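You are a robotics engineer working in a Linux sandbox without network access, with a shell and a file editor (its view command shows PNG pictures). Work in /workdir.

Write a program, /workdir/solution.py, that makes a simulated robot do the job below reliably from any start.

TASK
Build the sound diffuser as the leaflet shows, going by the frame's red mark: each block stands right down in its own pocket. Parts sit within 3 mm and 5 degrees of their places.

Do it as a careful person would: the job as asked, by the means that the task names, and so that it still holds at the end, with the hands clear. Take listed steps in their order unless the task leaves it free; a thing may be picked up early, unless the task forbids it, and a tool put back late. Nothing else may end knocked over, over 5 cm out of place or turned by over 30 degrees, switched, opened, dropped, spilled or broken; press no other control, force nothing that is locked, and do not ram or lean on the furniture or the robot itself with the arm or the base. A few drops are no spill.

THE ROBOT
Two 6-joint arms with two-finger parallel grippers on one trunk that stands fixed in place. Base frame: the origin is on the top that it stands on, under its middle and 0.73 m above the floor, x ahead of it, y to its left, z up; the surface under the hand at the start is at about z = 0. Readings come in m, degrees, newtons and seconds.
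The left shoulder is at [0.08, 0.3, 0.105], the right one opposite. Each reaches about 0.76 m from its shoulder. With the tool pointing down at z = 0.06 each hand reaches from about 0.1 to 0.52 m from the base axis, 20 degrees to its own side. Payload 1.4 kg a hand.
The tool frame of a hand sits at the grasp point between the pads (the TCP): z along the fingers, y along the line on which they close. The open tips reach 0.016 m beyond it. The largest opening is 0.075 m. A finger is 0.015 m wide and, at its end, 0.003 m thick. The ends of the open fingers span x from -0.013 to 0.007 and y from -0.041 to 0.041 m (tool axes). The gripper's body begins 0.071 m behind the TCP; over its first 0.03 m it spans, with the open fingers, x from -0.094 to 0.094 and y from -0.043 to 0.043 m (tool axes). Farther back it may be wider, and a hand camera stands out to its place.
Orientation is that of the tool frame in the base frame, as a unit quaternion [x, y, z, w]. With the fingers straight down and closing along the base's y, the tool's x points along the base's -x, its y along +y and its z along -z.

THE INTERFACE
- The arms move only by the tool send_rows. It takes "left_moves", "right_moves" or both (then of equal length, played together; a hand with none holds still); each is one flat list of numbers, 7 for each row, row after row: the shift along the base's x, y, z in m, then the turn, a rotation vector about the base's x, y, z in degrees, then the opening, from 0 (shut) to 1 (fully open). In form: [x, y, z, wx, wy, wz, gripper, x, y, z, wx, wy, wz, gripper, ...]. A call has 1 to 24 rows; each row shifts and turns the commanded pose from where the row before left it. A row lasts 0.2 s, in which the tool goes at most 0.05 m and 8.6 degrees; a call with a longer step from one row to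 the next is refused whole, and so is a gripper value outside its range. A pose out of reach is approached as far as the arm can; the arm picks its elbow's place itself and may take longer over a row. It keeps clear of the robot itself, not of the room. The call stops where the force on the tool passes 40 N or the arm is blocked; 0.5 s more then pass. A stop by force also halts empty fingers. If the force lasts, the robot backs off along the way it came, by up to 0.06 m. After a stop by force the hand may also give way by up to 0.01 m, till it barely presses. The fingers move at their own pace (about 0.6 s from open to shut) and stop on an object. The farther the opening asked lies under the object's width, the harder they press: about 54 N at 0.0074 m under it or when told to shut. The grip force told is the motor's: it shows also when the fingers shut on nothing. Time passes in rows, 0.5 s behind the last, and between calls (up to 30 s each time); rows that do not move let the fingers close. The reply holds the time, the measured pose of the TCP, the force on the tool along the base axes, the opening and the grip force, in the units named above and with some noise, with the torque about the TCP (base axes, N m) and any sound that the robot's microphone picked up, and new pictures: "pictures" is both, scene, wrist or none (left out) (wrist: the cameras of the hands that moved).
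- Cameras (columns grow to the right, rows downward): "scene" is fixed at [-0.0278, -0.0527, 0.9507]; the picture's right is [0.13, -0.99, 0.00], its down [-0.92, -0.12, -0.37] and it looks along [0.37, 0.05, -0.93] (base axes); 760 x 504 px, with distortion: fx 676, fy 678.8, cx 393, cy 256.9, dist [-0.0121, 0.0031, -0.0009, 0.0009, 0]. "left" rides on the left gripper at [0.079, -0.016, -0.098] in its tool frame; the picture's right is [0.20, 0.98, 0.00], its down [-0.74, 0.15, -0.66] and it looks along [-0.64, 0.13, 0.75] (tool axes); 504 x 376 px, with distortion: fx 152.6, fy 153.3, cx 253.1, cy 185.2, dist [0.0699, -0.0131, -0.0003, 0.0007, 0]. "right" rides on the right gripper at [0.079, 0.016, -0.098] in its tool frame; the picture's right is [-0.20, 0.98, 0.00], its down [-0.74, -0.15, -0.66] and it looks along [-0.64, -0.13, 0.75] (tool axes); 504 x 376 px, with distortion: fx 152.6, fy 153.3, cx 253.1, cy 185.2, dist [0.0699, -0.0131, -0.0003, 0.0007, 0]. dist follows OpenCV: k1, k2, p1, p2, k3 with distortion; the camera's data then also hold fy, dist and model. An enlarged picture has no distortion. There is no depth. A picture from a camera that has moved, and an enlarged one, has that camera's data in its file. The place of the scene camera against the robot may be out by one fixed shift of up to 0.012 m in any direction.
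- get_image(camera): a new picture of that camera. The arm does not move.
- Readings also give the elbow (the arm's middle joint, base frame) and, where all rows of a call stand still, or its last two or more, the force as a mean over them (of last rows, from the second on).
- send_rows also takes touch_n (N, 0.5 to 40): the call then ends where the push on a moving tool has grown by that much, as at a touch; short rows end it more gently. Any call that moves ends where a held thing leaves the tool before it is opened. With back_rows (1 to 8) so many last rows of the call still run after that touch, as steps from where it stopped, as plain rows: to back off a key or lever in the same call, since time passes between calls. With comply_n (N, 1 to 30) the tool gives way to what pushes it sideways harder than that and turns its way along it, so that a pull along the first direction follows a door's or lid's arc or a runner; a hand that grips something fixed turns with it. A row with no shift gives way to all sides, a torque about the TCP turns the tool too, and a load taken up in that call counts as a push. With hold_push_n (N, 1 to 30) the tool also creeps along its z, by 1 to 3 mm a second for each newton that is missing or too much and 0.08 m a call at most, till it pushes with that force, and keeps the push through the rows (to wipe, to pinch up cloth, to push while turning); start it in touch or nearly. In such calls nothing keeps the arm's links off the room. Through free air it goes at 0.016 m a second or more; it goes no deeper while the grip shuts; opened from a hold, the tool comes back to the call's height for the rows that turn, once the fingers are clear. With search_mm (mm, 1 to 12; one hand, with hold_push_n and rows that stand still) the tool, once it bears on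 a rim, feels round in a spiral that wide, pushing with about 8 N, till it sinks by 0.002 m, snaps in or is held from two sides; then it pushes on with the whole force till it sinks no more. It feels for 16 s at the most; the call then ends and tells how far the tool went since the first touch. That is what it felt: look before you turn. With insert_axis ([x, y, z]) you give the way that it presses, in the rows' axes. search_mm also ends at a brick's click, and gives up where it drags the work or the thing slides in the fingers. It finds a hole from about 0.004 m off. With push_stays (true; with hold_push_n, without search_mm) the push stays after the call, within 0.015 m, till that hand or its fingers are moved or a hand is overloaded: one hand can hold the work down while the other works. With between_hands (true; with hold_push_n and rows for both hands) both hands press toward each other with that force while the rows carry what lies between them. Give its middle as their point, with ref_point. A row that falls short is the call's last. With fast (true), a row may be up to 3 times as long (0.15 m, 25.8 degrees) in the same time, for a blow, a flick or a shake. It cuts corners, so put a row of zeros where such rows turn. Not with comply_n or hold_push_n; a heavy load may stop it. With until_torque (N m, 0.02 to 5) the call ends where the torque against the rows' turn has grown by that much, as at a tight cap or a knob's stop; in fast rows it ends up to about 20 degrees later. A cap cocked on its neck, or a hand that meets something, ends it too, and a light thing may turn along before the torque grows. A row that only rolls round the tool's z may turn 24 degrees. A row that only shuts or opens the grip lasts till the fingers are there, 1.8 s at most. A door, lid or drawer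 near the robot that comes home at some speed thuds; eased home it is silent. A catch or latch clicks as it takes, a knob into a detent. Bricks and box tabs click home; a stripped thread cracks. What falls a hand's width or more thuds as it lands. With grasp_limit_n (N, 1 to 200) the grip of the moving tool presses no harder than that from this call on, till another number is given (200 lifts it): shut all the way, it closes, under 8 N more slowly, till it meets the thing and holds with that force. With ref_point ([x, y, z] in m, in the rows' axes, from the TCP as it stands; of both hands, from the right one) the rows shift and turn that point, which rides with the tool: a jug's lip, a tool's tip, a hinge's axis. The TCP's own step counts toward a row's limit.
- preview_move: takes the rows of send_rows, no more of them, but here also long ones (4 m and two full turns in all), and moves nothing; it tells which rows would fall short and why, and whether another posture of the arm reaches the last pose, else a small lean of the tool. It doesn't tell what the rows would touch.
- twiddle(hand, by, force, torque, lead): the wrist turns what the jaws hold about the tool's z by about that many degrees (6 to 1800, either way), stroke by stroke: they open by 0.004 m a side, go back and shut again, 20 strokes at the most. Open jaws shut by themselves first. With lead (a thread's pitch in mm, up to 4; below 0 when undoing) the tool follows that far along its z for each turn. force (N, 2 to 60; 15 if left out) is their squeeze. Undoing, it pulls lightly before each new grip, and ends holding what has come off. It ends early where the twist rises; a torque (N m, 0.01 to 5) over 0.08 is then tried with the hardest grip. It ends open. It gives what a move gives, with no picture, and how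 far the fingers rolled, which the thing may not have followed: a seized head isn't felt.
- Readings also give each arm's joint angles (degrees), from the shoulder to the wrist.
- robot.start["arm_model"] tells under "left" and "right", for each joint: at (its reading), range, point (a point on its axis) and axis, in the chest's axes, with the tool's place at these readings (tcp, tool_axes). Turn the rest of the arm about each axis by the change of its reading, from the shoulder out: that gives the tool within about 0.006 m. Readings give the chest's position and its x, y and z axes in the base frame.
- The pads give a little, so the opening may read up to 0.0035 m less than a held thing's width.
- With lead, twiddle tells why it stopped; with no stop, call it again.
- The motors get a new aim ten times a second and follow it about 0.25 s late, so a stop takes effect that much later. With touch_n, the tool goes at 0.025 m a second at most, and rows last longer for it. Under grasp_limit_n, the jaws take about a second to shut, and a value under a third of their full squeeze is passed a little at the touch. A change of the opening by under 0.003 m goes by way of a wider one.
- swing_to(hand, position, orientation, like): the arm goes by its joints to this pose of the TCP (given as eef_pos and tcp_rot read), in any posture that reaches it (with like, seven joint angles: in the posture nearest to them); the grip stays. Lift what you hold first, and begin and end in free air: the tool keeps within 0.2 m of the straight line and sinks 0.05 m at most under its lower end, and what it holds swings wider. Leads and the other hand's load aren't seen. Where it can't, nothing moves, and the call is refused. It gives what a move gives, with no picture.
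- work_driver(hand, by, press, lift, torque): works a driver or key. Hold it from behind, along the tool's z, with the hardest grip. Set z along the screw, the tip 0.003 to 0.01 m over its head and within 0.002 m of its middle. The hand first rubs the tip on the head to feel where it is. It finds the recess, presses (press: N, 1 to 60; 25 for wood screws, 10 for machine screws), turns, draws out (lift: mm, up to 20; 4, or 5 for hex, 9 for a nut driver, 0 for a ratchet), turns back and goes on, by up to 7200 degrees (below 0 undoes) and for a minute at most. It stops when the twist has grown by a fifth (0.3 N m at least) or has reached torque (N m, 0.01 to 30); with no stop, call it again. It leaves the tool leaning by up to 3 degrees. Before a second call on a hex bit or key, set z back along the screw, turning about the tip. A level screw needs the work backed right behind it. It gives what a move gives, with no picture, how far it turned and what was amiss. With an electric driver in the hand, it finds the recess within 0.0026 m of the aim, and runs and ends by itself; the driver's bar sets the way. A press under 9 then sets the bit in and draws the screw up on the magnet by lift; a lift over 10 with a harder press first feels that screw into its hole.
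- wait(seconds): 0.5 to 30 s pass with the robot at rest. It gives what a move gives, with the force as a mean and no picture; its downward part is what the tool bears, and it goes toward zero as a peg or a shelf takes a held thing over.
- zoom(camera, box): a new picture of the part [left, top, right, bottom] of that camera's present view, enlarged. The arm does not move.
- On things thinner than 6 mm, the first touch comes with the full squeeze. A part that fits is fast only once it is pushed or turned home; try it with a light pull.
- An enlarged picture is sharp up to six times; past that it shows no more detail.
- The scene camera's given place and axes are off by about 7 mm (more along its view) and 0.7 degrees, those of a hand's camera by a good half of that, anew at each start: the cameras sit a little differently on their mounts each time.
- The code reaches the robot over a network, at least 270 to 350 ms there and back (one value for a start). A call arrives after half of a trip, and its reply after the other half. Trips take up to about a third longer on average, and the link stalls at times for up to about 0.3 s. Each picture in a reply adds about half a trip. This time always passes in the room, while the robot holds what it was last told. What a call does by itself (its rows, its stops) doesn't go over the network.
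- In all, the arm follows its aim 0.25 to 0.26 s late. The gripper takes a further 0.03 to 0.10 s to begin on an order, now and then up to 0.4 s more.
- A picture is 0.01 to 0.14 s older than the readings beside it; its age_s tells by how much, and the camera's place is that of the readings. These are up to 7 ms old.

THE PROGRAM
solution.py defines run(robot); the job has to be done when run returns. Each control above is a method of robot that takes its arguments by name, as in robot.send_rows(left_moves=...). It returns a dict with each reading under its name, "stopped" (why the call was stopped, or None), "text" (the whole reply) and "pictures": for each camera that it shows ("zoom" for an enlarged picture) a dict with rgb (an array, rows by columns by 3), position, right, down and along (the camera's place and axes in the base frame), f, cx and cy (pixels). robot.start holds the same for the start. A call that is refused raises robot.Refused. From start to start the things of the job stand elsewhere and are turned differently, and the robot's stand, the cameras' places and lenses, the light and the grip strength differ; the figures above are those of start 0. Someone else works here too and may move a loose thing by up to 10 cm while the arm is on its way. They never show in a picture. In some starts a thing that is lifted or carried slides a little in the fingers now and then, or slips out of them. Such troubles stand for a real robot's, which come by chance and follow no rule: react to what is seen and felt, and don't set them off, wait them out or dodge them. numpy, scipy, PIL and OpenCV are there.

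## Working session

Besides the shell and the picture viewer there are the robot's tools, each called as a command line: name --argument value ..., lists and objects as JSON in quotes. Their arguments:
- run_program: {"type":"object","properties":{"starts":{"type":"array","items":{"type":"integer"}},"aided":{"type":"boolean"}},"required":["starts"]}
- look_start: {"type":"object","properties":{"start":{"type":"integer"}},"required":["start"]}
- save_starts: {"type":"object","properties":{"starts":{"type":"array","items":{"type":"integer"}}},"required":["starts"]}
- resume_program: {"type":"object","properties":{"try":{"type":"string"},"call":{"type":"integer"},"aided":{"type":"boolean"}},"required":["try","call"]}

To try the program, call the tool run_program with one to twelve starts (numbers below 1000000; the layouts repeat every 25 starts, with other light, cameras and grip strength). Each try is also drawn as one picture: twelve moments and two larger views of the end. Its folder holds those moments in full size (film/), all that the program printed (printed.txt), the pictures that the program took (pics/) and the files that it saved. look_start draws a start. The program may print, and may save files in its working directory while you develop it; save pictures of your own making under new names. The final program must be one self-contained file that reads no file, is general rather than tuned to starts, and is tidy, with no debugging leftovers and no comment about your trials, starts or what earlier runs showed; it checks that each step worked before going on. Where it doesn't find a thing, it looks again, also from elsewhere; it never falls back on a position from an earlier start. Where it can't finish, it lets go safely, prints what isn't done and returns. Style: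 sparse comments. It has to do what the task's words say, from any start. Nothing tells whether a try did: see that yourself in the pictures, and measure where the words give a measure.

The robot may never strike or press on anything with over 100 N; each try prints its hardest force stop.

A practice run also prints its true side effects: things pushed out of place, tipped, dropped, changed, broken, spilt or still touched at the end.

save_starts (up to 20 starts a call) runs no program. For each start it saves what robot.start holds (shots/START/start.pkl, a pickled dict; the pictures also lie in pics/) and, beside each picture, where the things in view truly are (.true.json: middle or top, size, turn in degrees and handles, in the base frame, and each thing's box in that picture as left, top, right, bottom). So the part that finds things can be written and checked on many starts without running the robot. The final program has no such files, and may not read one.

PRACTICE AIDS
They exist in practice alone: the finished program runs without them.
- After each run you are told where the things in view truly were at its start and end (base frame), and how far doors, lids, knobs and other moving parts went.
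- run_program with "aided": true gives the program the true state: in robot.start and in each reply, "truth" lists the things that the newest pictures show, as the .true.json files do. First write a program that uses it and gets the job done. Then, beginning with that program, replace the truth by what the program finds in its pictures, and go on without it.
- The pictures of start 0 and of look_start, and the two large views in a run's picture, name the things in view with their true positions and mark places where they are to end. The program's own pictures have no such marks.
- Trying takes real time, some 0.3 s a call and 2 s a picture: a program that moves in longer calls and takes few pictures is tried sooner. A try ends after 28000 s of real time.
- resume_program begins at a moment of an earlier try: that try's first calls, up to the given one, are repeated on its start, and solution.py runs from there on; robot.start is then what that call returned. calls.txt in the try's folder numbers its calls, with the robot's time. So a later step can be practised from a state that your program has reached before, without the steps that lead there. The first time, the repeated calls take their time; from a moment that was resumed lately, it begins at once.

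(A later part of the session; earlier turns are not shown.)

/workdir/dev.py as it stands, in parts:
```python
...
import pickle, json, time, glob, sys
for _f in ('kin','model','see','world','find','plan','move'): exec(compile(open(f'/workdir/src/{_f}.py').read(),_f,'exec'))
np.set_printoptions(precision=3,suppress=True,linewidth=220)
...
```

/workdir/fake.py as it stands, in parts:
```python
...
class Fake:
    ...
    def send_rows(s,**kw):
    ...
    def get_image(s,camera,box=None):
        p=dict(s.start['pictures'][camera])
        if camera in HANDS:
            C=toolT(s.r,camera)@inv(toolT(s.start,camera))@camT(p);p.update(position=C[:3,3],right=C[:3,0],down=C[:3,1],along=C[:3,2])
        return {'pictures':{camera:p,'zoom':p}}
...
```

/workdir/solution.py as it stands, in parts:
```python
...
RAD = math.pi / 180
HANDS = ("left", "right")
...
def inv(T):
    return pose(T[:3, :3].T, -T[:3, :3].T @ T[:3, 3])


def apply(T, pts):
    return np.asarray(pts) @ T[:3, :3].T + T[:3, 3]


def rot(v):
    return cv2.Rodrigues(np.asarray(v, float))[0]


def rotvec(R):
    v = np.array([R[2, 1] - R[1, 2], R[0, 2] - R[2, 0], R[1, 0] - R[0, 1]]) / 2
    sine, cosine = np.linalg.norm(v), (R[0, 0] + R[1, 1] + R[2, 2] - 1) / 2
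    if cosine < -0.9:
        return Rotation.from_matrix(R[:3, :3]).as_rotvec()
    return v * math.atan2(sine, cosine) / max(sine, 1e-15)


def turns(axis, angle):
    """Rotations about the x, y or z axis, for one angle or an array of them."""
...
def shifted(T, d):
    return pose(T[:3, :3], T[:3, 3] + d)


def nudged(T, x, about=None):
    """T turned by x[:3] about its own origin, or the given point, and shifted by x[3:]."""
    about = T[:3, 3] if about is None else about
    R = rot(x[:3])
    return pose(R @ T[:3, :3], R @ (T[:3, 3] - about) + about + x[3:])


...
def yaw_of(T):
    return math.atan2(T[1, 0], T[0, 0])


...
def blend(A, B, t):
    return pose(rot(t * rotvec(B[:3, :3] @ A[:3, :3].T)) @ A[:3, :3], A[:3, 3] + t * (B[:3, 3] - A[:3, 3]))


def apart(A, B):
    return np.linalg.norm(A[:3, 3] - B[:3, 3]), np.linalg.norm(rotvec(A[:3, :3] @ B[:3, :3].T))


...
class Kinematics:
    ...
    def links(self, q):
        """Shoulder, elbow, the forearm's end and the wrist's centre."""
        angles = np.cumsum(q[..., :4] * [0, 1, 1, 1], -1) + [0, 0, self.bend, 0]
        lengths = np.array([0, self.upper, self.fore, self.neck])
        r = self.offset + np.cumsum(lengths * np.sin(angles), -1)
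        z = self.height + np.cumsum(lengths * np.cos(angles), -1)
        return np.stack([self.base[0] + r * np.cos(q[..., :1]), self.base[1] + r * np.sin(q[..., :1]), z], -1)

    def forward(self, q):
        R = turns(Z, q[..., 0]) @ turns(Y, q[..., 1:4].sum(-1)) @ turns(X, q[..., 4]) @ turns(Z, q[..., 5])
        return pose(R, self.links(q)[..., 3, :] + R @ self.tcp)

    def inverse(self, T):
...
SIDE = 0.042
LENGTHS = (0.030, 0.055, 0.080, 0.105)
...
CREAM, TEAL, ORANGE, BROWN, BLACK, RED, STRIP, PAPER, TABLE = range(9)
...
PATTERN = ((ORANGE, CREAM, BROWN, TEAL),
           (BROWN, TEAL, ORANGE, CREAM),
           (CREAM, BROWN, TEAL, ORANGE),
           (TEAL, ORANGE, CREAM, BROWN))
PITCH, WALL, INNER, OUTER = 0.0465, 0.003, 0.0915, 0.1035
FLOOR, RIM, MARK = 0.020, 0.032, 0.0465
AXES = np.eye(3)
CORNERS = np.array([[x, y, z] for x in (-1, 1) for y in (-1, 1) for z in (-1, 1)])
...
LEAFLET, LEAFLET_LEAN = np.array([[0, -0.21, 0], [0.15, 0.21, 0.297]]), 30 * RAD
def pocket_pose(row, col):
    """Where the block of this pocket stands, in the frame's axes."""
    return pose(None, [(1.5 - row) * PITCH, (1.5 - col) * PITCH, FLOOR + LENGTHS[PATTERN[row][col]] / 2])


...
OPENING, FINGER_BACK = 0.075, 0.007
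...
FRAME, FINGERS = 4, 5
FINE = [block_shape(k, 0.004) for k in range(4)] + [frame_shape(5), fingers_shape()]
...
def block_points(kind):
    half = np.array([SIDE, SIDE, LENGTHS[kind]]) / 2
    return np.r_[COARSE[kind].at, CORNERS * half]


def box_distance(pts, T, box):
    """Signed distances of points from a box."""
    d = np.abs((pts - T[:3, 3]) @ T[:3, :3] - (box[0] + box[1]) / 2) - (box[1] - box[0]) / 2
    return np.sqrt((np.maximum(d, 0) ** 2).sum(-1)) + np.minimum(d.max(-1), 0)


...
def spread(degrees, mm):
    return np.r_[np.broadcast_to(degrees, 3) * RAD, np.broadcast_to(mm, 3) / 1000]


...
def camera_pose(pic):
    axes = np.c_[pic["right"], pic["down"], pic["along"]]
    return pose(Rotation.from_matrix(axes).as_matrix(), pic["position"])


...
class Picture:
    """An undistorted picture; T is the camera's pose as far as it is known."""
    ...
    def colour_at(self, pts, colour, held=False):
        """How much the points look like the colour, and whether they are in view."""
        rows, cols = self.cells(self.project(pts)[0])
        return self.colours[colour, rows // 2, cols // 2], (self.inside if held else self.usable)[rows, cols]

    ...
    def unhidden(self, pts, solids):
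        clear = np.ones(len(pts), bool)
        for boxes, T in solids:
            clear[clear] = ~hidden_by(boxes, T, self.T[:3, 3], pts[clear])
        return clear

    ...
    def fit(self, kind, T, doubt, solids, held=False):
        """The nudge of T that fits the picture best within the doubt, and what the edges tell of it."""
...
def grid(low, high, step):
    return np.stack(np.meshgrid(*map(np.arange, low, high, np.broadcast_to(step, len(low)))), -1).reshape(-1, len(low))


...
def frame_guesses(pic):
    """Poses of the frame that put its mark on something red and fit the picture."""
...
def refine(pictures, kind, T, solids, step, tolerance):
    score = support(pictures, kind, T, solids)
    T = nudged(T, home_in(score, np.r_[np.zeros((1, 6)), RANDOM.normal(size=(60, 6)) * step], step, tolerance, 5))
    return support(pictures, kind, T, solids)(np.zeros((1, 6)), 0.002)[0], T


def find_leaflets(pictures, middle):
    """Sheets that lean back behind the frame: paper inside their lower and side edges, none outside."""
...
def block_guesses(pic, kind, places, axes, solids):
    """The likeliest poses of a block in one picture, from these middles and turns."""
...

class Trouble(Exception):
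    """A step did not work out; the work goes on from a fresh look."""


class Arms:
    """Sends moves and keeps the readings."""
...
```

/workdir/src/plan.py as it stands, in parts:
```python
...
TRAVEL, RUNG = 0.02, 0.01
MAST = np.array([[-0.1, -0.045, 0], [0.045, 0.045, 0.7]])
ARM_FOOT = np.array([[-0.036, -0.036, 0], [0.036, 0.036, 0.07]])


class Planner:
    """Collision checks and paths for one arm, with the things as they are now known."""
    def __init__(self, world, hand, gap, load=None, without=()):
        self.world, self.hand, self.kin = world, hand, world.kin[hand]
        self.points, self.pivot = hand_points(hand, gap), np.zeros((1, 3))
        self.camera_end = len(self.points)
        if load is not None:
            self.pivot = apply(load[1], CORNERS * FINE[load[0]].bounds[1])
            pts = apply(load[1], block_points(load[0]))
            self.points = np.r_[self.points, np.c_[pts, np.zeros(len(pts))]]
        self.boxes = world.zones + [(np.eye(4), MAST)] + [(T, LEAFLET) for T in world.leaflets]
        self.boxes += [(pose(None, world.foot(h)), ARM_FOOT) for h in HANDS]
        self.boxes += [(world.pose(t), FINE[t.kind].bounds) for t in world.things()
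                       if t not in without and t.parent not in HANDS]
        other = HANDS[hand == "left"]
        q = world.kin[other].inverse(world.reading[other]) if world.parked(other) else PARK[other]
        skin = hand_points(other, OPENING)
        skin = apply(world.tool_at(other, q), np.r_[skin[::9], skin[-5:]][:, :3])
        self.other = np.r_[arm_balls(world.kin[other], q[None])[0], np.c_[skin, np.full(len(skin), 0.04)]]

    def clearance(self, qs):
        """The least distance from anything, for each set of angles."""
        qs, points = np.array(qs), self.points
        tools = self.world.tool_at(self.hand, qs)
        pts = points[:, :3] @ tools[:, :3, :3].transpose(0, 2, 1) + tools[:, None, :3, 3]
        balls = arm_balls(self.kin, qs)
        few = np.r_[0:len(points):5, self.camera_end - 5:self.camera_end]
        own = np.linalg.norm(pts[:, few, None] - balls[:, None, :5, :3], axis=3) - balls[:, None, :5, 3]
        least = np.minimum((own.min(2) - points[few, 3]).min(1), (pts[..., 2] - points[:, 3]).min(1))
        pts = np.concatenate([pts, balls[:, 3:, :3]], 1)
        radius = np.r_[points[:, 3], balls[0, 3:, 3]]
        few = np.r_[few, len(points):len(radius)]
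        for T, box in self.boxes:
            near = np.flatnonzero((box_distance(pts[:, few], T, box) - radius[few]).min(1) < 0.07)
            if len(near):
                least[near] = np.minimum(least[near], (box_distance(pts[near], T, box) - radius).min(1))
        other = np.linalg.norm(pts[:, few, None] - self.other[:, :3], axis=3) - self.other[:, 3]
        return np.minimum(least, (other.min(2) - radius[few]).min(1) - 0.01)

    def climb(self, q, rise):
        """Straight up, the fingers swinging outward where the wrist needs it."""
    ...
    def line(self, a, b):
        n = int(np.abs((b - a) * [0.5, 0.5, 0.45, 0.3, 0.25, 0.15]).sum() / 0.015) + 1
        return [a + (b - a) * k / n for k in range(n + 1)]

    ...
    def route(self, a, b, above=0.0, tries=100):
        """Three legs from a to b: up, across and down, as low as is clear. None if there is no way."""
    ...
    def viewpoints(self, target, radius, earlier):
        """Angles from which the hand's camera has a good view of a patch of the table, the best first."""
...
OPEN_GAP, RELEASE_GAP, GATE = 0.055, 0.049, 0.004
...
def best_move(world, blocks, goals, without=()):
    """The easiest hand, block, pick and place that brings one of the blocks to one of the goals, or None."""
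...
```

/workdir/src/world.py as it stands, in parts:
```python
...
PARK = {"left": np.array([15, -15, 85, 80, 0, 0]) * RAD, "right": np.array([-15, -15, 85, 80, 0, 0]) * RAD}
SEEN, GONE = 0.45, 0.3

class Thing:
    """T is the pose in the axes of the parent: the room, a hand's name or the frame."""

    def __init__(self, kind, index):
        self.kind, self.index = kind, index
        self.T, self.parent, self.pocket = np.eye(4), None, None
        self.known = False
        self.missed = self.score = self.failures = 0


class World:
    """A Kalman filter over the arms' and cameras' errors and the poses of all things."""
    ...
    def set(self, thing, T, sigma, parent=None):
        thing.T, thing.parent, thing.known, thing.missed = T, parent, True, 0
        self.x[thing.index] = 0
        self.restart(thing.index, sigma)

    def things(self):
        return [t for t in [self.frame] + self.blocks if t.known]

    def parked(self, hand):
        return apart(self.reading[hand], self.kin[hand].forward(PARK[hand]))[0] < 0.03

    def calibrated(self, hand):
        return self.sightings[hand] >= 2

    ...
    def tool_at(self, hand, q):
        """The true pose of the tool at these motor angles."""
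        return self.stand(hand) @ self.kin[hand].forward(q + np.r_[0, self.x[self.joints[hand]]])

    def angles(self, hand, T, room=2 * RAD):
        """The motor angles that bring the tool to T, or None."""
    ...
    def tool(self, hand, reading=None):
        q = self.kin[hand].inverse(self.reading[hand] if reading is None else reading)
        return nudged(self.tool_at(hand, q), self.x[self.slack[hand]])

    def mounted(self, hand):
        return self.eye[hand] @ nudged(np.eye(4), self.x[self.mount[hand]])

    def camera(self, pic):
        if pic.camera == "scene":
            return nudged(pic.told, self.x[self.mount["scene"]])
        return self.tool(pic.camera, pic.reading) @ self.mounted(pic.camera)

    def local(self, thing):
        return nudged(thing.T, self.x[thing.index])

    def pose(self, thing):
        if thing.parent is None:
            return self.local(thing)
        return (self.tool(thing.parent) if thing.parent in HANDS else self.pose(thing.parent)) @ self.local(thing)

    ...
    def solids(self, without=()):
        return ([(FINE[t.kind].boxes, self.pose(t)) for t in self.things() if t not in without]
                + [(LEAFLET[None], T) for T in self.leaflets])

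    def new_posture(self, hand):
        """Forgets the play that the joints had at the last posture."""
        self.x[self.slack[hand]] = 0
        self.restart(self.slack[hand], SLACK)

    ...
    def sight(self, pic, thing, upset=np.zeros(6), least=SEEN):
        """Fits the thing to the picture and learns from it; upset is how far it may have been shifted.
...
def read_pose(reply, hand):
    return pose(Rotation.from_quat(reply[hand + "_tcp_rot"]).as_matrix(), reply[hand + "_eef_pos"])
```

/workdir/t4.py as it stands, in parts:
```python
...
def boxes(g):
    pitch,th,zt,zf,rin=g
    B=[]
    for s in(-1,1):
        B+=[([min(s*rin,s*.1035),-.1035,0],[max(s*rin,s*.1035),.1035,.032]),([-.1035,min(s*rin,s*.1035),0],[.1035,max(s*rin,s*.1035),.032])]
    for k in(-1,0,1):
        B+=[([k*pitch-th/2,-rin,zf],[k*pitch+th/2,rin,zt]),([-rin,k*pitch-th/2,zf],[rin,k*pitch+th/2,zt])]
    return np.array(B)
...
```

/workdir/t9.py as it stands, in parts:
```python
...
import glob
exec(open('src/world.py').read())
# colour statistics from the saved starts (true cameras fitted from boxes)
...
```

View /workdir/runs/008_start2/film.png

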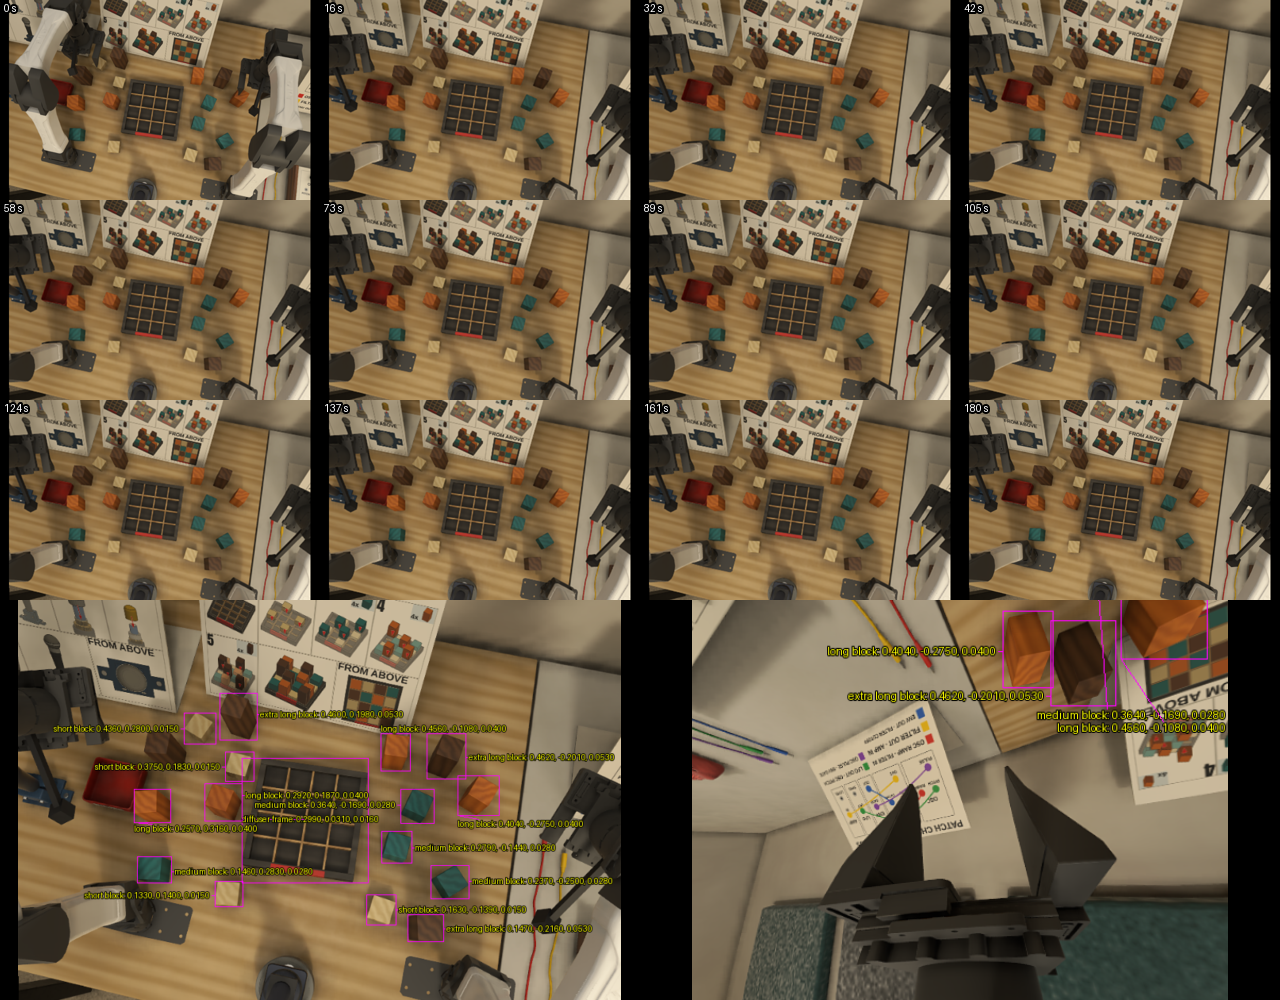

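```bash
cd /workdir && python3 - <<'E'
import re
p=open('src/plan.py').read()
p=p.replace('''MAST = np.array([[-0.1, -0.045, 0], [0.045, 0.045, 0.7]])
ARM_FOOT = np.array([[-0.036, -0.036, 0], [0.036, 0.036, 0.07]])
''','''MAST = np.array([[-0.08, -0.025, 0], [0.015, 0.025, 0.7]])
MAST_FOOT = np.array([[-0.1, -0.05, 0], [0.04, 0.05, 0.09]])
ARM_FOOT = np.array([[-0.036, -0.036, 0], [0.036, 0.036, 0.07]])
# The room that the controller keeps round the shoulder and the upper arm, which turn with the arm.
SHOULDER = np.array([[-0.042, -0.074, 0], [0.026, 0.074, 0.114]])
UPPER_ARM = np.array([[-0.021, -0.043, 0], [0.021, 0.043, 0.27]])
''')
p=p.replace('''[(np.eye(4), MAST)] + [(T, LEAFLET)''','''[(np.eye(4), MAST), (np.eye(4), MAST_FOOT)] + [(T, LEAFLET)''')
p=p.replace('''        own = np.linalg.norm(pts[:, few, None] - balls[:, None, :5, :3], axis=3) - balls[:, None, :5, 3]
        least = np.minimum((own.min(2) - points[few, 3]).min(1), (pts[..., 2] - points[:, 3]).min(1))
''','''        least = np.minimum(3 * self.own_room(qs), (pts[..., 2] - points[:, 3]).min(1))
''')
p=p.replace('''    def clearance(self, qs):''','''    def own_room(self, qs):
        tools, swing = self.kin.forward(qs), turns(Z, qs[:, 0])
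        pts = self.points[:, :3] @ tools[:, :3, :3].transpose(0, 2, 1) + tools[:, None, :3, 3]
        low = box_distance((pts - self.world.foot(self.hand)) @ swing, np.eye(4), SHOULDER)
        high = box_distance((pts - self.kin.links(qs)[:, :1]) @ (swing @ turns(Y, qs[:, 1])), np.eye(4), UPPER_ARM)
        return (np.minimum(low, high) - self.points[:, 3]).min(1)

    def clearance(self, qs):''')
open('src/plan.py','w').write(p)

p=open('src/world.py').read()
p=p.replace('''    def mounted(self, hand):''','''    def motor_pose(self, hand, T):
        """The reading at which the tool would truly be at T, near the present posture."""
        q = self.angles(hand, nudged(T, -self.x[self.slack[hand]]), -RAD)
        if q is None:
            raise Trouble("out of reach")
        return self.kin[hand].forward(q)

    def mounted(self, hand):''')
p=p.replace('''class Thing:''','''class Trouble(Exception):
    """A step did not work out; the work goes on from a fresh look."""


class Thing:''')
p=p.replace('''                + [(LEAFLET[None], T) for T in self.leaflets])
''','''                + [(LEAFLET[None], T) for T in self.leaflets])

    def overlaps(self, kind, T):
        pts = apply(T, np.r_[0.85 * block_points(kind), np.zeros((1, 3))])
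        return any(box_distance(pts, S, boxes[0]).min() < 0 for boxes, S in self.solids())
''')
open('src/world.py','w').write(p)
E
cat > src/move.py <<'E'


# ---------------------------------------------------------------- the robot

class Arms:
    """Sends moves, takes pictures and keeps the readings."""

    def __init__(self, robot, world):
        self.robot, self.world = robot, world
        self.aim = dict(world.reading)
        self.grip = {h: OPENING for h in HANDS}
        self.reply = robot.start

    def note(self, reply):
        self.reply = reply
        for h in HANDS:
            self.world.reading[h] = read_pose(reply, h)

    def gap(self, hand):
        return self.reply[hand + "_finger_gap"]

    def q(self, hand):
        return self.world.kin[hand].inverse(self.world.reading[hand])

    def rows(self, hand, poses):
        rows = []
        for last, T in zip([self.aim[hand]] + poses, poses):
            rows += [*(T[:3, 3] - last[:3, 3]), *(rotvec(T[:3, :3] @ last[:3, :3].T) / RAD), self.grip[hand] / OPENING]
        return {hand + "_moves": [float(v) for v in rows]}

    def send(self, hand, poses, **options):
        """Runs through the motor poses, a row each. Returns why it stopped early, or None."""
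        for k in range(0, len(poses), 24):
            part = poses[k:k + 24]
            self.note(self.robot.send_rows(**self.rows(hand, part), **options))
            why = self.reply["stopped"] or next((s for s in SHORTFALLS if s in self.reply["text"]), None)
            self.aim[hand] = self.world.reading[hand] if why else part[-1]
            if why:
                return why
        return None

    def allowed(self, hand, qs):
        """Whether the controller would go through these angles."""
        some = np.unique(np.linspace(0, len(qs) - 1, 24).round().astype(int))
        rows = self.rows(hand, list(self.world.kin[hand].forward(np.array(qs)[some])))
        return "fall short" not in self.robot.preview_move(**rows)["text"]

    def follow(self, hand, legs, step=0.04):
        """Goes along the legs of a route, with a short rest at each corner."""
        kin, poses = self.world.kin[hand], [self.aim[hand]]
        for leg in legs:
            if len(leg) > 1:
                poses += thin([poses[-1]] + [kin.forward(q) for q in leg[1:]], step)
                poses.append(poses[-1])
        why = self.send(hand, poses[1:-1])
        if why:
            raise Trouble(why)

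    def steer(self, hand, T, step=0.015, **options):
        """One move toward the true tool pose T; the aim keeps its lead over the reading."""
        aim = self.world.motor_pose(hand, T) @ inv(self.world.reading[hand]) @ self.aim[hand]
        return self.send(hand, thin([self.aim[hand], aim], step), **options)

    def set_gap(self, hand, gap):
        self.grip[hand] = gap
        return self.send(hand, [self.aim[hand]] * 2)

    def scene(self):
        return Picture(self.robot.get_image(camera="scene")["pictures"]["scene"], "scene", self.world.tint["scene"])

    def look(self, hand, pts):
        """An enlarged picture of the points from the hand's camera."""
        w, lens = self.world, self.robot.start["pictures"][hand]
        c = apply(inv(w.tool(hand) @ w.mounted(hand)), pts)
        size = np.array(lens["rgb"].shape[1::-1])
        px = np.clip(c[:, :2] / np.maximum(c[:, 2:], 0.02) * lens["f"] + [lens["cx"], lens["cy"]], 0, size)
        half = size * np.clip((np.ptp(px, axis=0) / size).max(), 0.2, 0.8) / 2
        middle = np.clip((px.min(0) + px.max(0)) / 2, half, size - half)
        box = [int(v) for v in np.r_[middle - half, middle + half]]
        pic = self.robot.zoom(camera=hand, box=box)["pictures"]["zoom"]
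        w.reading[hand] = camera_pose(pic) @ inv(w.eye[hand])
        w.new_posture(hand)
        return self.wrap(pic, hand)

    def wrap(self, pic, hand):
        w = self.world
        picture = Picture(pic, hand, w.tint[hand], w.reading[hand], inv(w.mounted(hand)), self.gap(hand))
        picture.T = w.camera(picture)
        return picture


SHORTFALLS = ("out of reach", "robot's body")


def thin(poses, step):
    """As few rows as keep close to the poses and within a row's limits."""
    dense = poses[:1]
    for T in poses[1:]:
        shift, turn = apart(dense[-1], T)
        n = int(max(shift / step, turn / (7.5 * RAD))) + 1
        dense += [blend(dense[-1], T, (k + 1) / n) for k in range(n)]
    rows, i = [], 0
    while i < len(dense) - 1:
        j = i + 1
        while j < len(dense) - 1:
            shift, turn = apart(dense[i], dense[j + 1])
            bow = apart(blend(dense[i], dense[j + 1], 0.5), blend(dense[(i + j + 1) // 2], dense[(i + j + 2) // 2], 0.5))
            if shift > step or turn > 7.5 * RAD or bow[0] > 0.003 or bow[1] > 1 * RAD:
                break
            j += 1
        rows.append(dense[j])
        i = j
    return rows
E
cat > src/job.py <<'E'


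# ---------------------------------------------------------------- keeping track of things

HERE = np.eye(4)
UNSEEN_LEAFLETS = (pose(turns(Y, LEAFLET_LEAN), [0.39, 0, 0]), np.array([[0, -1, 0], [0.3, 1, 0.31]]))
UNSEEN_THINGS = (HERE, np.array([[0.12, -1, -1], [1, 1, 0.17]]))
UNSEEN_BLOCKS = (HERE, np.array([[0.0, -1, -1], [1, 1, 0.11]]))
# How far a thing may have shifted unnoticed: on the table, and in the fingers.
NUDGED, SLID = spread([0, 0, 4], [5, 5, 0]), spread([1, 5, 1], [3, 0.5, 3])


def around(point, radius, height=0.1):
    return point * [1, 1, 0] + np.r_[radius * AXES[:2], -radius * AXES[:2], height * AXES[2:]]


def corners(world, thing):
    low, high = FINE[thing.kind].bounds
    return apply(world.pose(thing), (low + high) / 2 + CORNERS * (high - low) / 2)


class Lookout:
    """Moves the hands about and finds the frame, the leaflets and the blocks."""

    def __init__(self, robot):
        self.world = World(robot.start)
        self.arms = Arms(robot, self.world)
        self.first = [self.arms.wrap(robot.start["pictures"][h], h) for h in HANDS]
        self.eyes = []

    def travel(self, planner, q, above=0.0, step=0.04):
        legs = planner.route(self.arms.q(planner.hand), q, above)
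        if legs is None:
            raise Trouble("no clear way")
        path = sum(legs, [])
        if planner.own_room(np.array(path)).min() < 0.02 and not self.arms.allowed(planner.hand, path):
            raise Trouble("too near the robot")
        legs[2] = legs[2][:len(legs[2]) - round(above / RUNG)]
        self.arms.follow(planner.hand, legs, step)

    def planner(self, hand, *zones):
        planner = Planner(self.world, hand, max(self.arms.grip[hand], self.arms.gap(hand)))
        planner.boxes += zones
        return planner

    def park(self, hand):
        if not self.world.parked(hand):
            self.travel(self.planner(hand, UNSEEN_BLOCKS), PARK[hand])

    def use(self, hand):
        self.park(HANDS[hand == "left"])

    def view(self, hand, target, radius=0.17):
        """A picture of a patch of the table, from a place not used lately."""
        self.use(hand)
        planner = self.planner(hand, UNSEEN_BLOCKS)
        for q, _ in zip(planner.viewpoints(target * [1, 1, 0], radius, self.eyes[-8:]), range(6)):
            try:
                self.travel(planner, q)
            except Trouble:
                continue
            pic = self.arms.look(hand, around(target, radius + 0.03))
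            self.eyes.append(pic.T[:3, 3])
            return pic
        raise Trouble("no place to look from")

    def nearer_hand(self, point):
        hands = [h for h in HANDS if self.world.calibrated(h)] or HANDS
        return min(hands, key=lambda h: np.linalg.norm(self.world.foot(h) - point))

    def sight_frame(self, pic, upset=NUDGED):
        w = self.world
        seen = w.sight(pic, w.frame, upset, SEEN if w.calibrated(pic.camera) else 0.65) if w.frame.known else None
        if seen:
            w.sightings[pic.camera] += 1
        return seen

    def find_frame(self):
        """Returns the pictures that were taken since it was found."""
        w = self.world
        hints = [T[:3, 3] for T in frame_guesses(self.arms.scene())]
        for hint in hints + [np.array([0.3, y, 0]) for y in (0, -0.3, 0.3, -0.15, 0.15, 0)]:
            pic = self.view(self.nearer_hand(hint), hint)
            for T in frame_guesses(pic):
                w.set(w.frame, T, spread([0.1, 0.1, 8], [30, 30, 0.3]))
                if self.sight_frame(pic):
                    return [pic]
                w.frame.known = False
        raise Trouble("the frame is not found")

    def begin(self):
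        w = self.world
        w.zones = [UNSEEN_LEAFLETS, UNSEEN_THINGS]
        for pic in self.first:
            w.sight(pic, w.fingers[pic.camera], least=0.5)
            planner = self.planner(pic.camera)
            up = planner.climb(self.arms.q(pic.camera), 0.08)
            self.arms.follow(pic.camera, [up, planner.line(up[-1], PARK[pic.camera])])
        pictures = self.find_frame()
        middle = w.pose(w.frame)[:3, 3]
        hands = [h for h in HANDS if abs(w.foot(h)[1] - middle[1]) < 0.55]
        spots = [np.array([x, middle[1] + y, 0]) for x, y in
                 ((0.18, 0.22), (0.42, 0.22), (0.45, 0), (0.42, -0.22), (0.18, -0.22), (0.12, 0))]
        for hand in sorted(hands, key=w.parked):
            for _ in range(5):
                if not w.calibrated(hand):
                    pictures.append(self.view(hand, middle))
                    self.sight_frame(pictures[-1])
            for spot in spots:
                if hand == min(hands, key=lambda h: np.linalg.norm(w.foot(h) - spot)):
                    pictures.append(self.view(hand, spot))
                    self.sight_frame(pictures[-1])
        for hand in HANDS:
            self.park(hand)
            w.new_posture(hand)
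        scene = self.arms.scene()
        w.sight(scene, w.frame)
        for pic in pictures + self.first:
            pic.T = w.camera(pic)
        sheets = find_leaflets(pictures + [pic for pic in self.first if w.calibrated(pic.camera)], middle)
        w.leaflets = [T for score, T in sheets if score > 0.2]
        w.zones = [(HERE, np.array([[0.12, middle[1] + 0.43, -1], [1, 2, 0.19]])),
                   (HERE, np.array([[0.12, -2, -1], [1, middle[1] - 0.45, 0.19]]))]
        self.search(pictures + [scene])

    def find_blocks(self, pictures):
        w = self.world
        y = w.pose(w.frame)[1, 3]
        for kind in (TEAL, ORANGE, BROWN, CREAM):
            missing = [b for b in w.blocks if b.kind == kind and not b.known]
            if not missing:
                continue
            solids, z, guesses = w.solids(), LENGTHS[kind] / 2, []
            places = grid([0, y - 0.45, z], [0.68, y + 0.45, z + 1e-3], 0.005)
            for pic in pictures:
                for T in block_guesses(pic, kind, places, turns(Z, np.arange(0, 90, 15) * RAD), solids):
                    if all(apart(T, S)[0] > 0.008 for S in guesses):
                        guesses.append(T)
            fits = [refine(pictures, kind, T, solids, spread([0, 0, 6], [3, 3, 0]), 0.004) for T in guesses]
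            for score, T in sorted(fits, key=lambda fit: -fit[0]):
                if missing and score > 0.52 and not w.overlaps(kind, T):
                    w.set(missing.pop(), T, spread([0.1, 0.1, 3], [3, 3, 0.3]))

    def search(self, pictures, near=None, views=8):
        """Looks at what has been seen least, or near a point, till all blocks are found."""
        w = self.world
        y = w.pose(w.frame)[1, 3]
        spots = grid([0.05, y - 0.37, 0.02], [0.6, y + 0.38, 0.021], 0.03)
        close = np.linalg.norm(spots[:, None] - spots, axis=2) < 0.09
        for k in range(views + 1):
            if len(pictures) > 1:
                self.find_blocks(pictures)
            if k == views or all(b.known for b in w.blocks):
                return
            solids = w.solids()
            chance = np.all([box_distance(spots, T, boxes[0]) > 0.01 for boxes, T in solids], 0) + 0.05
            if near is not None:
                chance = chance * (0.03 + np.exp(-(np.linalg.norm(spots - near, axis=1) / 0.1) ** 2))
            for pic in pictures:
                chance = chance * (1 - 0.6 * pic.colour_at(spots, TABLE)[1] * pic.unhidden(spots, solids))
            spot = spots[(close @ chance).argmax()]
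            pictures.append(self.view(self.nearer_hand(spot), spot, 0.13))
            self.check(pictures[-1])

    def check(self, pic, first=()):
        """Looks whether the things in the picture are where they should be; forgets those that are not."""
        w, lost = self.world, []
        for thing in [*first, *(t for t in w.things() if t not in first and t.parent is None)]:
            seen = self.sight_frame(pic) if thing is w.frame else w.sight(pic, thing, NUDGED)
            if seen is False:
                lost.append(thing)
        return lost


# ---------------------------------------------------------------- the job

SQUEEZE = 0.03


class Job(Lookout):

    def empty_pockets(self, kind):
        taken = [b.pocket for b in self.world.blocks]
        return [(r, c) for r in range(4) for c in range(4) if PATTERN[r][c] == kind and (r, c) not in taken]

    def pick(self, hand, block, stop):
        w, arms = self.world, self.arms
        turn = inv(w.pose(block)) @ stop.T
        self.use(hand)
        arms.grip[hand] = OPEN_GAP
        self.travel(self.planner(hand), stop.q, 0.06)
        lost = self.check(arms.look(hand, around(stop.T[:3, 3], 0.13)), [block])
        if block in lost or apart(w.pose(block) @ turn, stop.T)[0] > 0.015:
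            raise Trouble("something has been moved")

        def grasp(rise):
            T = w.pose(block) @ turn @ stop.hold
            return w.tool_at(hand, self.planner(hand).climb(w.angles(hand, T, 0), rise)[-1])

        arms.steer(hand, grasp(0.03))
        if not w.sight(arms.look(hand, around(stop.T[:3, 3], 0.06, LENGTHS[block.kind])), block, NUDGED):
            raise Trouble("the block is not seen")
        for rise in (0.01, 0):
            if arms.steer(hand, grasp(rise), touch_n=12):
                raise Trouble("the fingers have met something")
        arms.set_gap(hand, SQUEEZE)
        if not 0.036 < arms.gap(hand) < 0.045:
            raise Trouble("the grip has failed")
        held = inv(w.tool(hand)) @ w.pose(block) @ turn
        ideal = inv(stop.hold)
        tip = rotvec(held[:3, :3] @ ideal[:3, :3].T) * [0, 1, 0]
        w.set(block, pose(rot(tip) @ ideal[:3, :3], held[:3, 3] * [1, 0, 1]), spread([1, 2, 1], [2, 0.7, 2]), hand)

    def sight_load(self, hand, block, goal):
        w = self.world
        pic = self.arms.look(hand, np.r_[corners(w, block), around(goal[:3, 3], 0.08, 0)])
        if not w.sight(pic, block, SLID):
            raise Trouble("the block is not seen in the hand")
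        seen = self.sight_frame(pic)
        for other in w.blocks:
            if other.pocket:
                w.sight(pic, other)
        return seen

    def insert(self, hand, block, stop):
        w, arms = self.world, self.arms
        seat = inv(w.pose(w.frame)) @ stop.T

        def over(height):
            return shifted(w.pose(w.frame) @ seat, [0, 0, height]) @ inv(w.local(block))

        def foot():
            return apply(inv(w.pose(w.frame) @ seat) @ w.pose(block), CORNERS[::2] * FINE[block.kind].bounds[1]) \
                - CORNERS[::2] * FINE[block.kind].bounds[1]

        carry = Planner(w, hand, SIDE, (block.kind, w.local(block)))
        self.travel(carry, w.angles(hand, over(RIM - FLOOR + GATE), 0), 0.02, 0.03)
        self.sight_load(hand, block, stop.T)
        for attempt in range(4):
            for height in (0.026, 0.022):
                arms.steer(hand, over(height))
            self.sight_load(hand, block, stop.T)
            for k in range(8):
                arms.steer(hand, over(max(0.0145, foot()[:, 2].mean() - 0.002)))
                if np.abs(foot()[:, :2]).max() < 0.0004 and foot()[:, 2].mean() < 0.018:
                    break
            self.sight_load(hand, block, stop.T)
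            arms.steer(hand, over(-0.003), touch_n=8)
            self.sight_load(hand, block, stop.T)
            if foot()[:, 2].mean() < 0.005:
                break
            arms.steer(hand, over(0.032))
        else:
            raise Trouble("the block does not go in")
        arms.set_gap(hand, RELEASE_GAP)
        w.set(block, seat, spread([0.2, 0.2, 1], [0.5, 0.5, 0.2]), w.frame)
        block.pocket = stop.pocket
        arms.follow(hand, [self.planner(hand).climb(arms.q(hand), 0.04)], 0.015)
        pic = arms.look(hand, around(stop.T[:3, 3], 0.1))
        self.sight_frame(pic)
        w.sight(pic, block, spread(4, [2, 2, 6]))

    def work(self):
        w = self.world
        self.begin()
        for kind in range(4):
            while self.empty_pockets(kind):
                blocks = [b for b in w.blocks if b.kind == kind and b.known and not b.pocket]
                goals = [(w.pose(w.frame) @ pocket_pose(*p), p) for p in self.empty_pockets(kind)]
                move = best_move(w, blocks, goals) if blocks else None
                if move is None:
                    break
                hand, block, start, end = move
                self.pick(hand, block, start)
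                self.insert(hand, block, end)
        for hand in HANDS:
            self.park(hand)


def run(robot):
    Job(robot).work()
E
cat > src/debug.py <<'E'


# ---- dev only
import pickle as _pk, time as _tm, traceback as _tb, copy as _cp
_LOG = []; _TXT = []; _run = run
def say(*a): _TXT.append(' '.join(str(x) for x in a))
def _r(v, k=1000, n=1): return np.round(np.asarray(v) * k, n).tolist()
def _wrap(cls, name, after=None, before=None):
    f = getattr(cls, name)
    def g(self, *a, **k):
        if before: before(self, *a, **k)
        try: r = f(self, *a, **k)
        except Trouble as e:
            if not getattr(e, 'said', 0): say('!! Trouble in', name, e); e.said = 1
            raise
        if after: after(self, r, *a, **k)
        return r
    setattr(cls, name, g)
class _Spy:
    def __init__(s, r): s.r = r; s.start = r.start; s.Refused = r.Refused; s.n = 0; s.truth = None; s.time = 0
    def __getattr__(s, name):
        def f(**k):
            r = getattr(s.r, name)(**k); s.n += 1; s.time = r.get('time', s.time)
            if r.get('truth'): s.truth = r['truth']
            d = {a: b for a, b in r.items() if a != 'pictures'}
            for c, p in (r.get('pictures') or {}).items():
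                d['pic'] = dict(p, rgb=cv2.imencode('.jpg', np.ascontiguousarray(p['rgb']), [cv2.IMWRITE_JPEG_QUALITY, 97, cv2.IMWRITE_JPEG_SAMPLING_FACTOR, cv2.IMWRITE_JPEG_SAMPLING_FACTOR_444])[1])
            _LOG.append(('call', s.n, name, k, d))
            return r
        return f
def _name(w, t): return 'frame' if t is w.frame else 'fingers' if t.kind == FINGERS else f'b{w.blocks.index(t)}'
def _snap(w): return dict(x=w.x.copy(), P=w.P.astype('f4'), things=[(t.T, 'frame' if t.parent is w.frame else t.parent, t.known, t.pocket) for t in [w.frame] + w.blocks], leaflets=list(w.leaflets), zones=list(w.zones), reading=dict(w.reading), sightings=dict(w.sightings))
_S = {}
def _b_sight(w, pic, t, *a, **k): _S['rel'] = inv(w.camera(pic)) @ w.pose(t)
def _a_sight(w, r, pic, t, *a, **k):
    C = w.camera(pic); T = w.pose(t); B = C @ _S['rel']
    if r is not None or t.parent in HANDS or t is w.frame: say('      see', _name(w, t), r, round(t.score, 2), _r(T[:3, 3] - B[:3, 3]), _r(rotvec(T[:3, :3] @ B[:3, :3].T), 1 / RAD))
_wrap(World, 'sight', _a_sight, _b_sight)
def _foot(w):
    for b in w.blocks:
        if b.known and b.parent in HANDS and w.frame.known:
            T = inv(w.pose(w.frame)) @ w.pose(b); p = apply(T, [0, 0, -np.sign(T[2, 2]) * LENGTHS[b.kind] / 2])
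            if np.abs(p[:2]).max() < .1: return f'foot {_r([wrap(p[0] - PITCH / 2, PITCH), wrap(p[1] - PITCH / 2, PITCH), p[2] - FLOOR], n=2)} tilt {_r(T[:2, 2], 1 / RAD)} yaw {wrap(yaw_of(T), math.pi / 2) / RAD:.1f}'
    return ''
def _a_send(a, r, hand, poses, **k):
    kin = a.world.kin[hand]; qa = kin.inverse(poses[-1]) if poses else None
    _LOG.append(('send', a.robot.n, hand, qa, a.q(hand), r))
    say(f'  #{a.robot.n} t{a.robot.time:.0f}', hand[0], len(poses), k or '', r or '', 'tcp', _r(a.world.tool(hand)[:3, 3], n=0), 'lead', _r(qa - a.q(hand), 1 / RAD, 2) if qa is not None else None, 'F', a.reply[hand + '_ft_force'], 'gap', a.gap(hand), _foot(a.world))
_wrap(Arms, 'send', _a_send)
def _a_look(a, r, hand, pts):
    _LOG.append(('look', a.robot.n, hand, _snap(a.world), a.gap(hand))); say(f'  #{a.robot.n} look', hand[0], 'f', round(r.f), 'drift', _r(a.world.reading[hand][:3, 3] - read_pose(a.reply, hand)[:3, 3]))
_wrap(Arms, 'look', _a_look)
def _b_pick(j, hand, b, s, *a):
    _LOG.append(('pick', j.arms.robot.n, hand, _snap(j.world)))
    say('PICK', hand, _name(j.world, b), _r(s.T[:3, 3], n=0), 'lean', round(math.degrees(math.asin(s.hold[0, 2]))), 'q', _r(s.q, 1 / RAD, 0), 'cost', round(s.cost, 1), f'cpu {_tm.process_time():.0f}')
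_wrap(Job, 'pick', None, _b_pick)
_wrap(Job, 'insert', None, lambda j, hand, b, s, *a: say('INSERT', s.pocket, 'q', _r(s.q, 1 / RAD, 0), 'cost', round(s.cost, 1)))
_wrap(Job, 'sight_load', lambda j, r, hand, b, *a: say('    =>', _foot(j.world), 'held', _r(j.world.local(b)[:3, 3])))
_wrap(Lookout, 'find_blocks', lambda j, r, *a, **k: say('FOUND', sum(b.known for b in j.world.blocks), 'leaflets', [_r(T[:2, 3], n=0) for T in j.world.leaflets]))
_wrap(Lookout, 'travel')
_init = Lookout.__init__
def _i(s, r): _init(s, r); _S['job'] = s
Lookout.__init__ = _i
def run(robot):
    spy = _Spy(robot); t = _tm.time()
    try: _run(spy)
    except Exception: say(_tb.format_exc()); print(_tb.format_exc()[-600:])
    w = _S['job'].world
    _LOG.append(('end', spy.n, None, _snap(w)))
    print('seated', sum(bool(b.pocket) for b in w.blocks), 'calls', spy.n, 'sim', spy.time, 'real', round(_tm.time() - t), 'cpu', round(_tm.process_time()), 'troubles', [l[11:60] for l in _TXT if l.startswith('!!')][:12])
    open('log.txt', 'w').write('\n'.join(_TXT) + '\n')
    _pk.dump((robot.start, _LOG), open('log.pkl', 'wb'))
E
cat > build.sh <<'E'
#!/bin/bash
cd /workdir
cat src/{kin,model,see,world,find,plan,move,job}.py > solution.py
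[ "$1" = final ] || cat src/debug.py >> solution.py
python3 -c "import ast;ast.parse(open('/workdir/solution.py').read())" && wc -l solution.py
E
chmod +x build.sh; ./build.sh; sed -i "s/'plan','move')/'plan','move','job')/" dev.py; python3 t17.py 0 2 12 19 4 5 8 9 10
```

```text
1547 solution.py
0 15 l0 l0 r0 l0 r10 l10 r10 r20 r20 l10 r10 l10 l10 r10 r20 4
2 15 l0 r0 l0 l20 r10 r10 r10 l-10 r10 l10 r10 l10 r20 l10 r10 4
12 15 l0 l0 l0 FAIL(0,[([0.06, -0.08], [0, 0])],[((1, 3), [19, 29])]) r10 r10 l10 r20 l10 l10 r10 r10 r10 l10 r10 4
19 15 r0 r10 l20 l30 r10 r10 l10 r10 r10 l10 r10 l10 r10 l10 l10 4
4 15 r0 l0 l30 l20 r10 r10 l10 r10 l20 r10 r10 l20 r10 l20 r10 4
5 15 l0 r0 l0 l20 r10 r10 r10 l10 l10 r10 l10 r10 r10 r20 l10 4
8 15 r0 r0 l20 l20 r10 r10 l10 r10 l10 r10 l10 r10 r10 l10 r10 4
9 15 l0 r0 l20* l30* r10 l10 r20 r30 l10 l10 r10 r20 r10 l10 r20 4
10 15 r0 l0 r0 l0 r10 r10 r10 l10 l10 r10 l10 r20 r20 l10 l10 4
```

run_program --starts '[5]' --aided true

```text
start 5: the program ran to its end; ended at 171 s after 96 calls; force stops 0; side effects: diffuser cream is still touched; picture: runs/009_start5/film.png
truly, at the start (base frame, m): diffuser frame middle [0.322, 0.035, 0.016], turned -89.0 degrees; short block middle [0.112, -0.081, 0.015], turned -104.0 degrees; short block middle [0.166, 0.098, 0.015], turned -10.0 degrees; short block middle [0.449, 0.298, 0.015], turned 163.0 degrees; short block middle [0.39, 0.211, 0.015], turned -73.0 degrees; medium block middle [0.378, -0.161, 0.028], turned -77.0 degrees; medium block middle [0.305, -0.118, 0.028], turned -97.0 degrees; medium block middle [0.184, 0.312, 0.028], turned -167.0 degrees; medium block middle [0.253, -0.255, 0.028], turned -104.0 degrees; long block middle [0.466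, -0.158, 0.04], turned 49.0 degrees; long block middle [0.315, 0.213, 0.04], turned -89.0 degrees; long block middle [0.289, 0.299, 0.04], turned -116.0 degrees; long block middle [0.4, -0.241, 0.04], turned -155.0 degrees; extra long block middle [0.473, -0.231, 0.053], turned -59.0 degrees; extra long block middle [0.152, -0.194, 0.053], turned -95.0 degrees; extra long block middle [0.475, 0.158, 0.053], turned -30.0 degrees
truly, at the end (base frame, m): diffuser frame middle [0.322, 0.035, 0.016], turned -89.0 degrees; short block middle [0.112, -0.081, 0.015], turned -104.0 degrees; short block middle [0.393, 0.065, 0.065], turned 1.0 degrees; short block middle [0.449, 0.298, 0.015], turned 163.0 degrees; short block middle [0.39, 0.211, 0.015], turned -73.0 degrees; medium block middle [0.378, -0.161, 0.028], turned -77.0 degrees; medium block middle [0.305, -0.118, 0.028], turned -97.0 degrees; medium block middle [0.184, 0.312, 0.028], turned -167.0 degrees; medium block middle [0.253, -0.255, 0.028], turned -104.0 degrees; long block middle [0.466, -0.158, 0.04], turned 49.0 degrees; long block middle [0.315, 0.213, 0.04], turned -89.0 degrees; long block middle [0.289, 0.299, 0.04], turned -116.0 degrees; long block middle [0.4, -0.241, 0.04], turned -155.0 degrees; extra long block middle [0.473, -0.231, 0.053], turned -59.0 degrees; extra long block middle [0.152, -0.194, 0.053], turned -95.0 degrees; extra long block middle [0.475, 0.158, 0.053], turned -30.0 degrees
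Traceback (most recent call last):
  File "solution.py", line 1541, in run
    try: _run(spy)
         ~~~~^^^^^
  File "solution.py", line 1475, in run
    Job(robot).work()
    ~~~~~~~~~~~~~~~^^
  File "solution.py", line 1469, in work
    self.insert(hand, block, end)
    ~~~~~~~~~~~^^^^^^^^^^^^^^^^^^
  File "solution.py", line 1487, in g
    try: r = f(self, *a, **k)
             ~^^^^^^^^^^^^^^^
  File "solution.py", line 1448, in insert
    raise Trouble("the block does not go in")
<run_path>.Trouble: the block does not go in

seated 0 calls 96 sim 171.1 real 255 cpu 18 troubles ['in insert the block does not go in']
```

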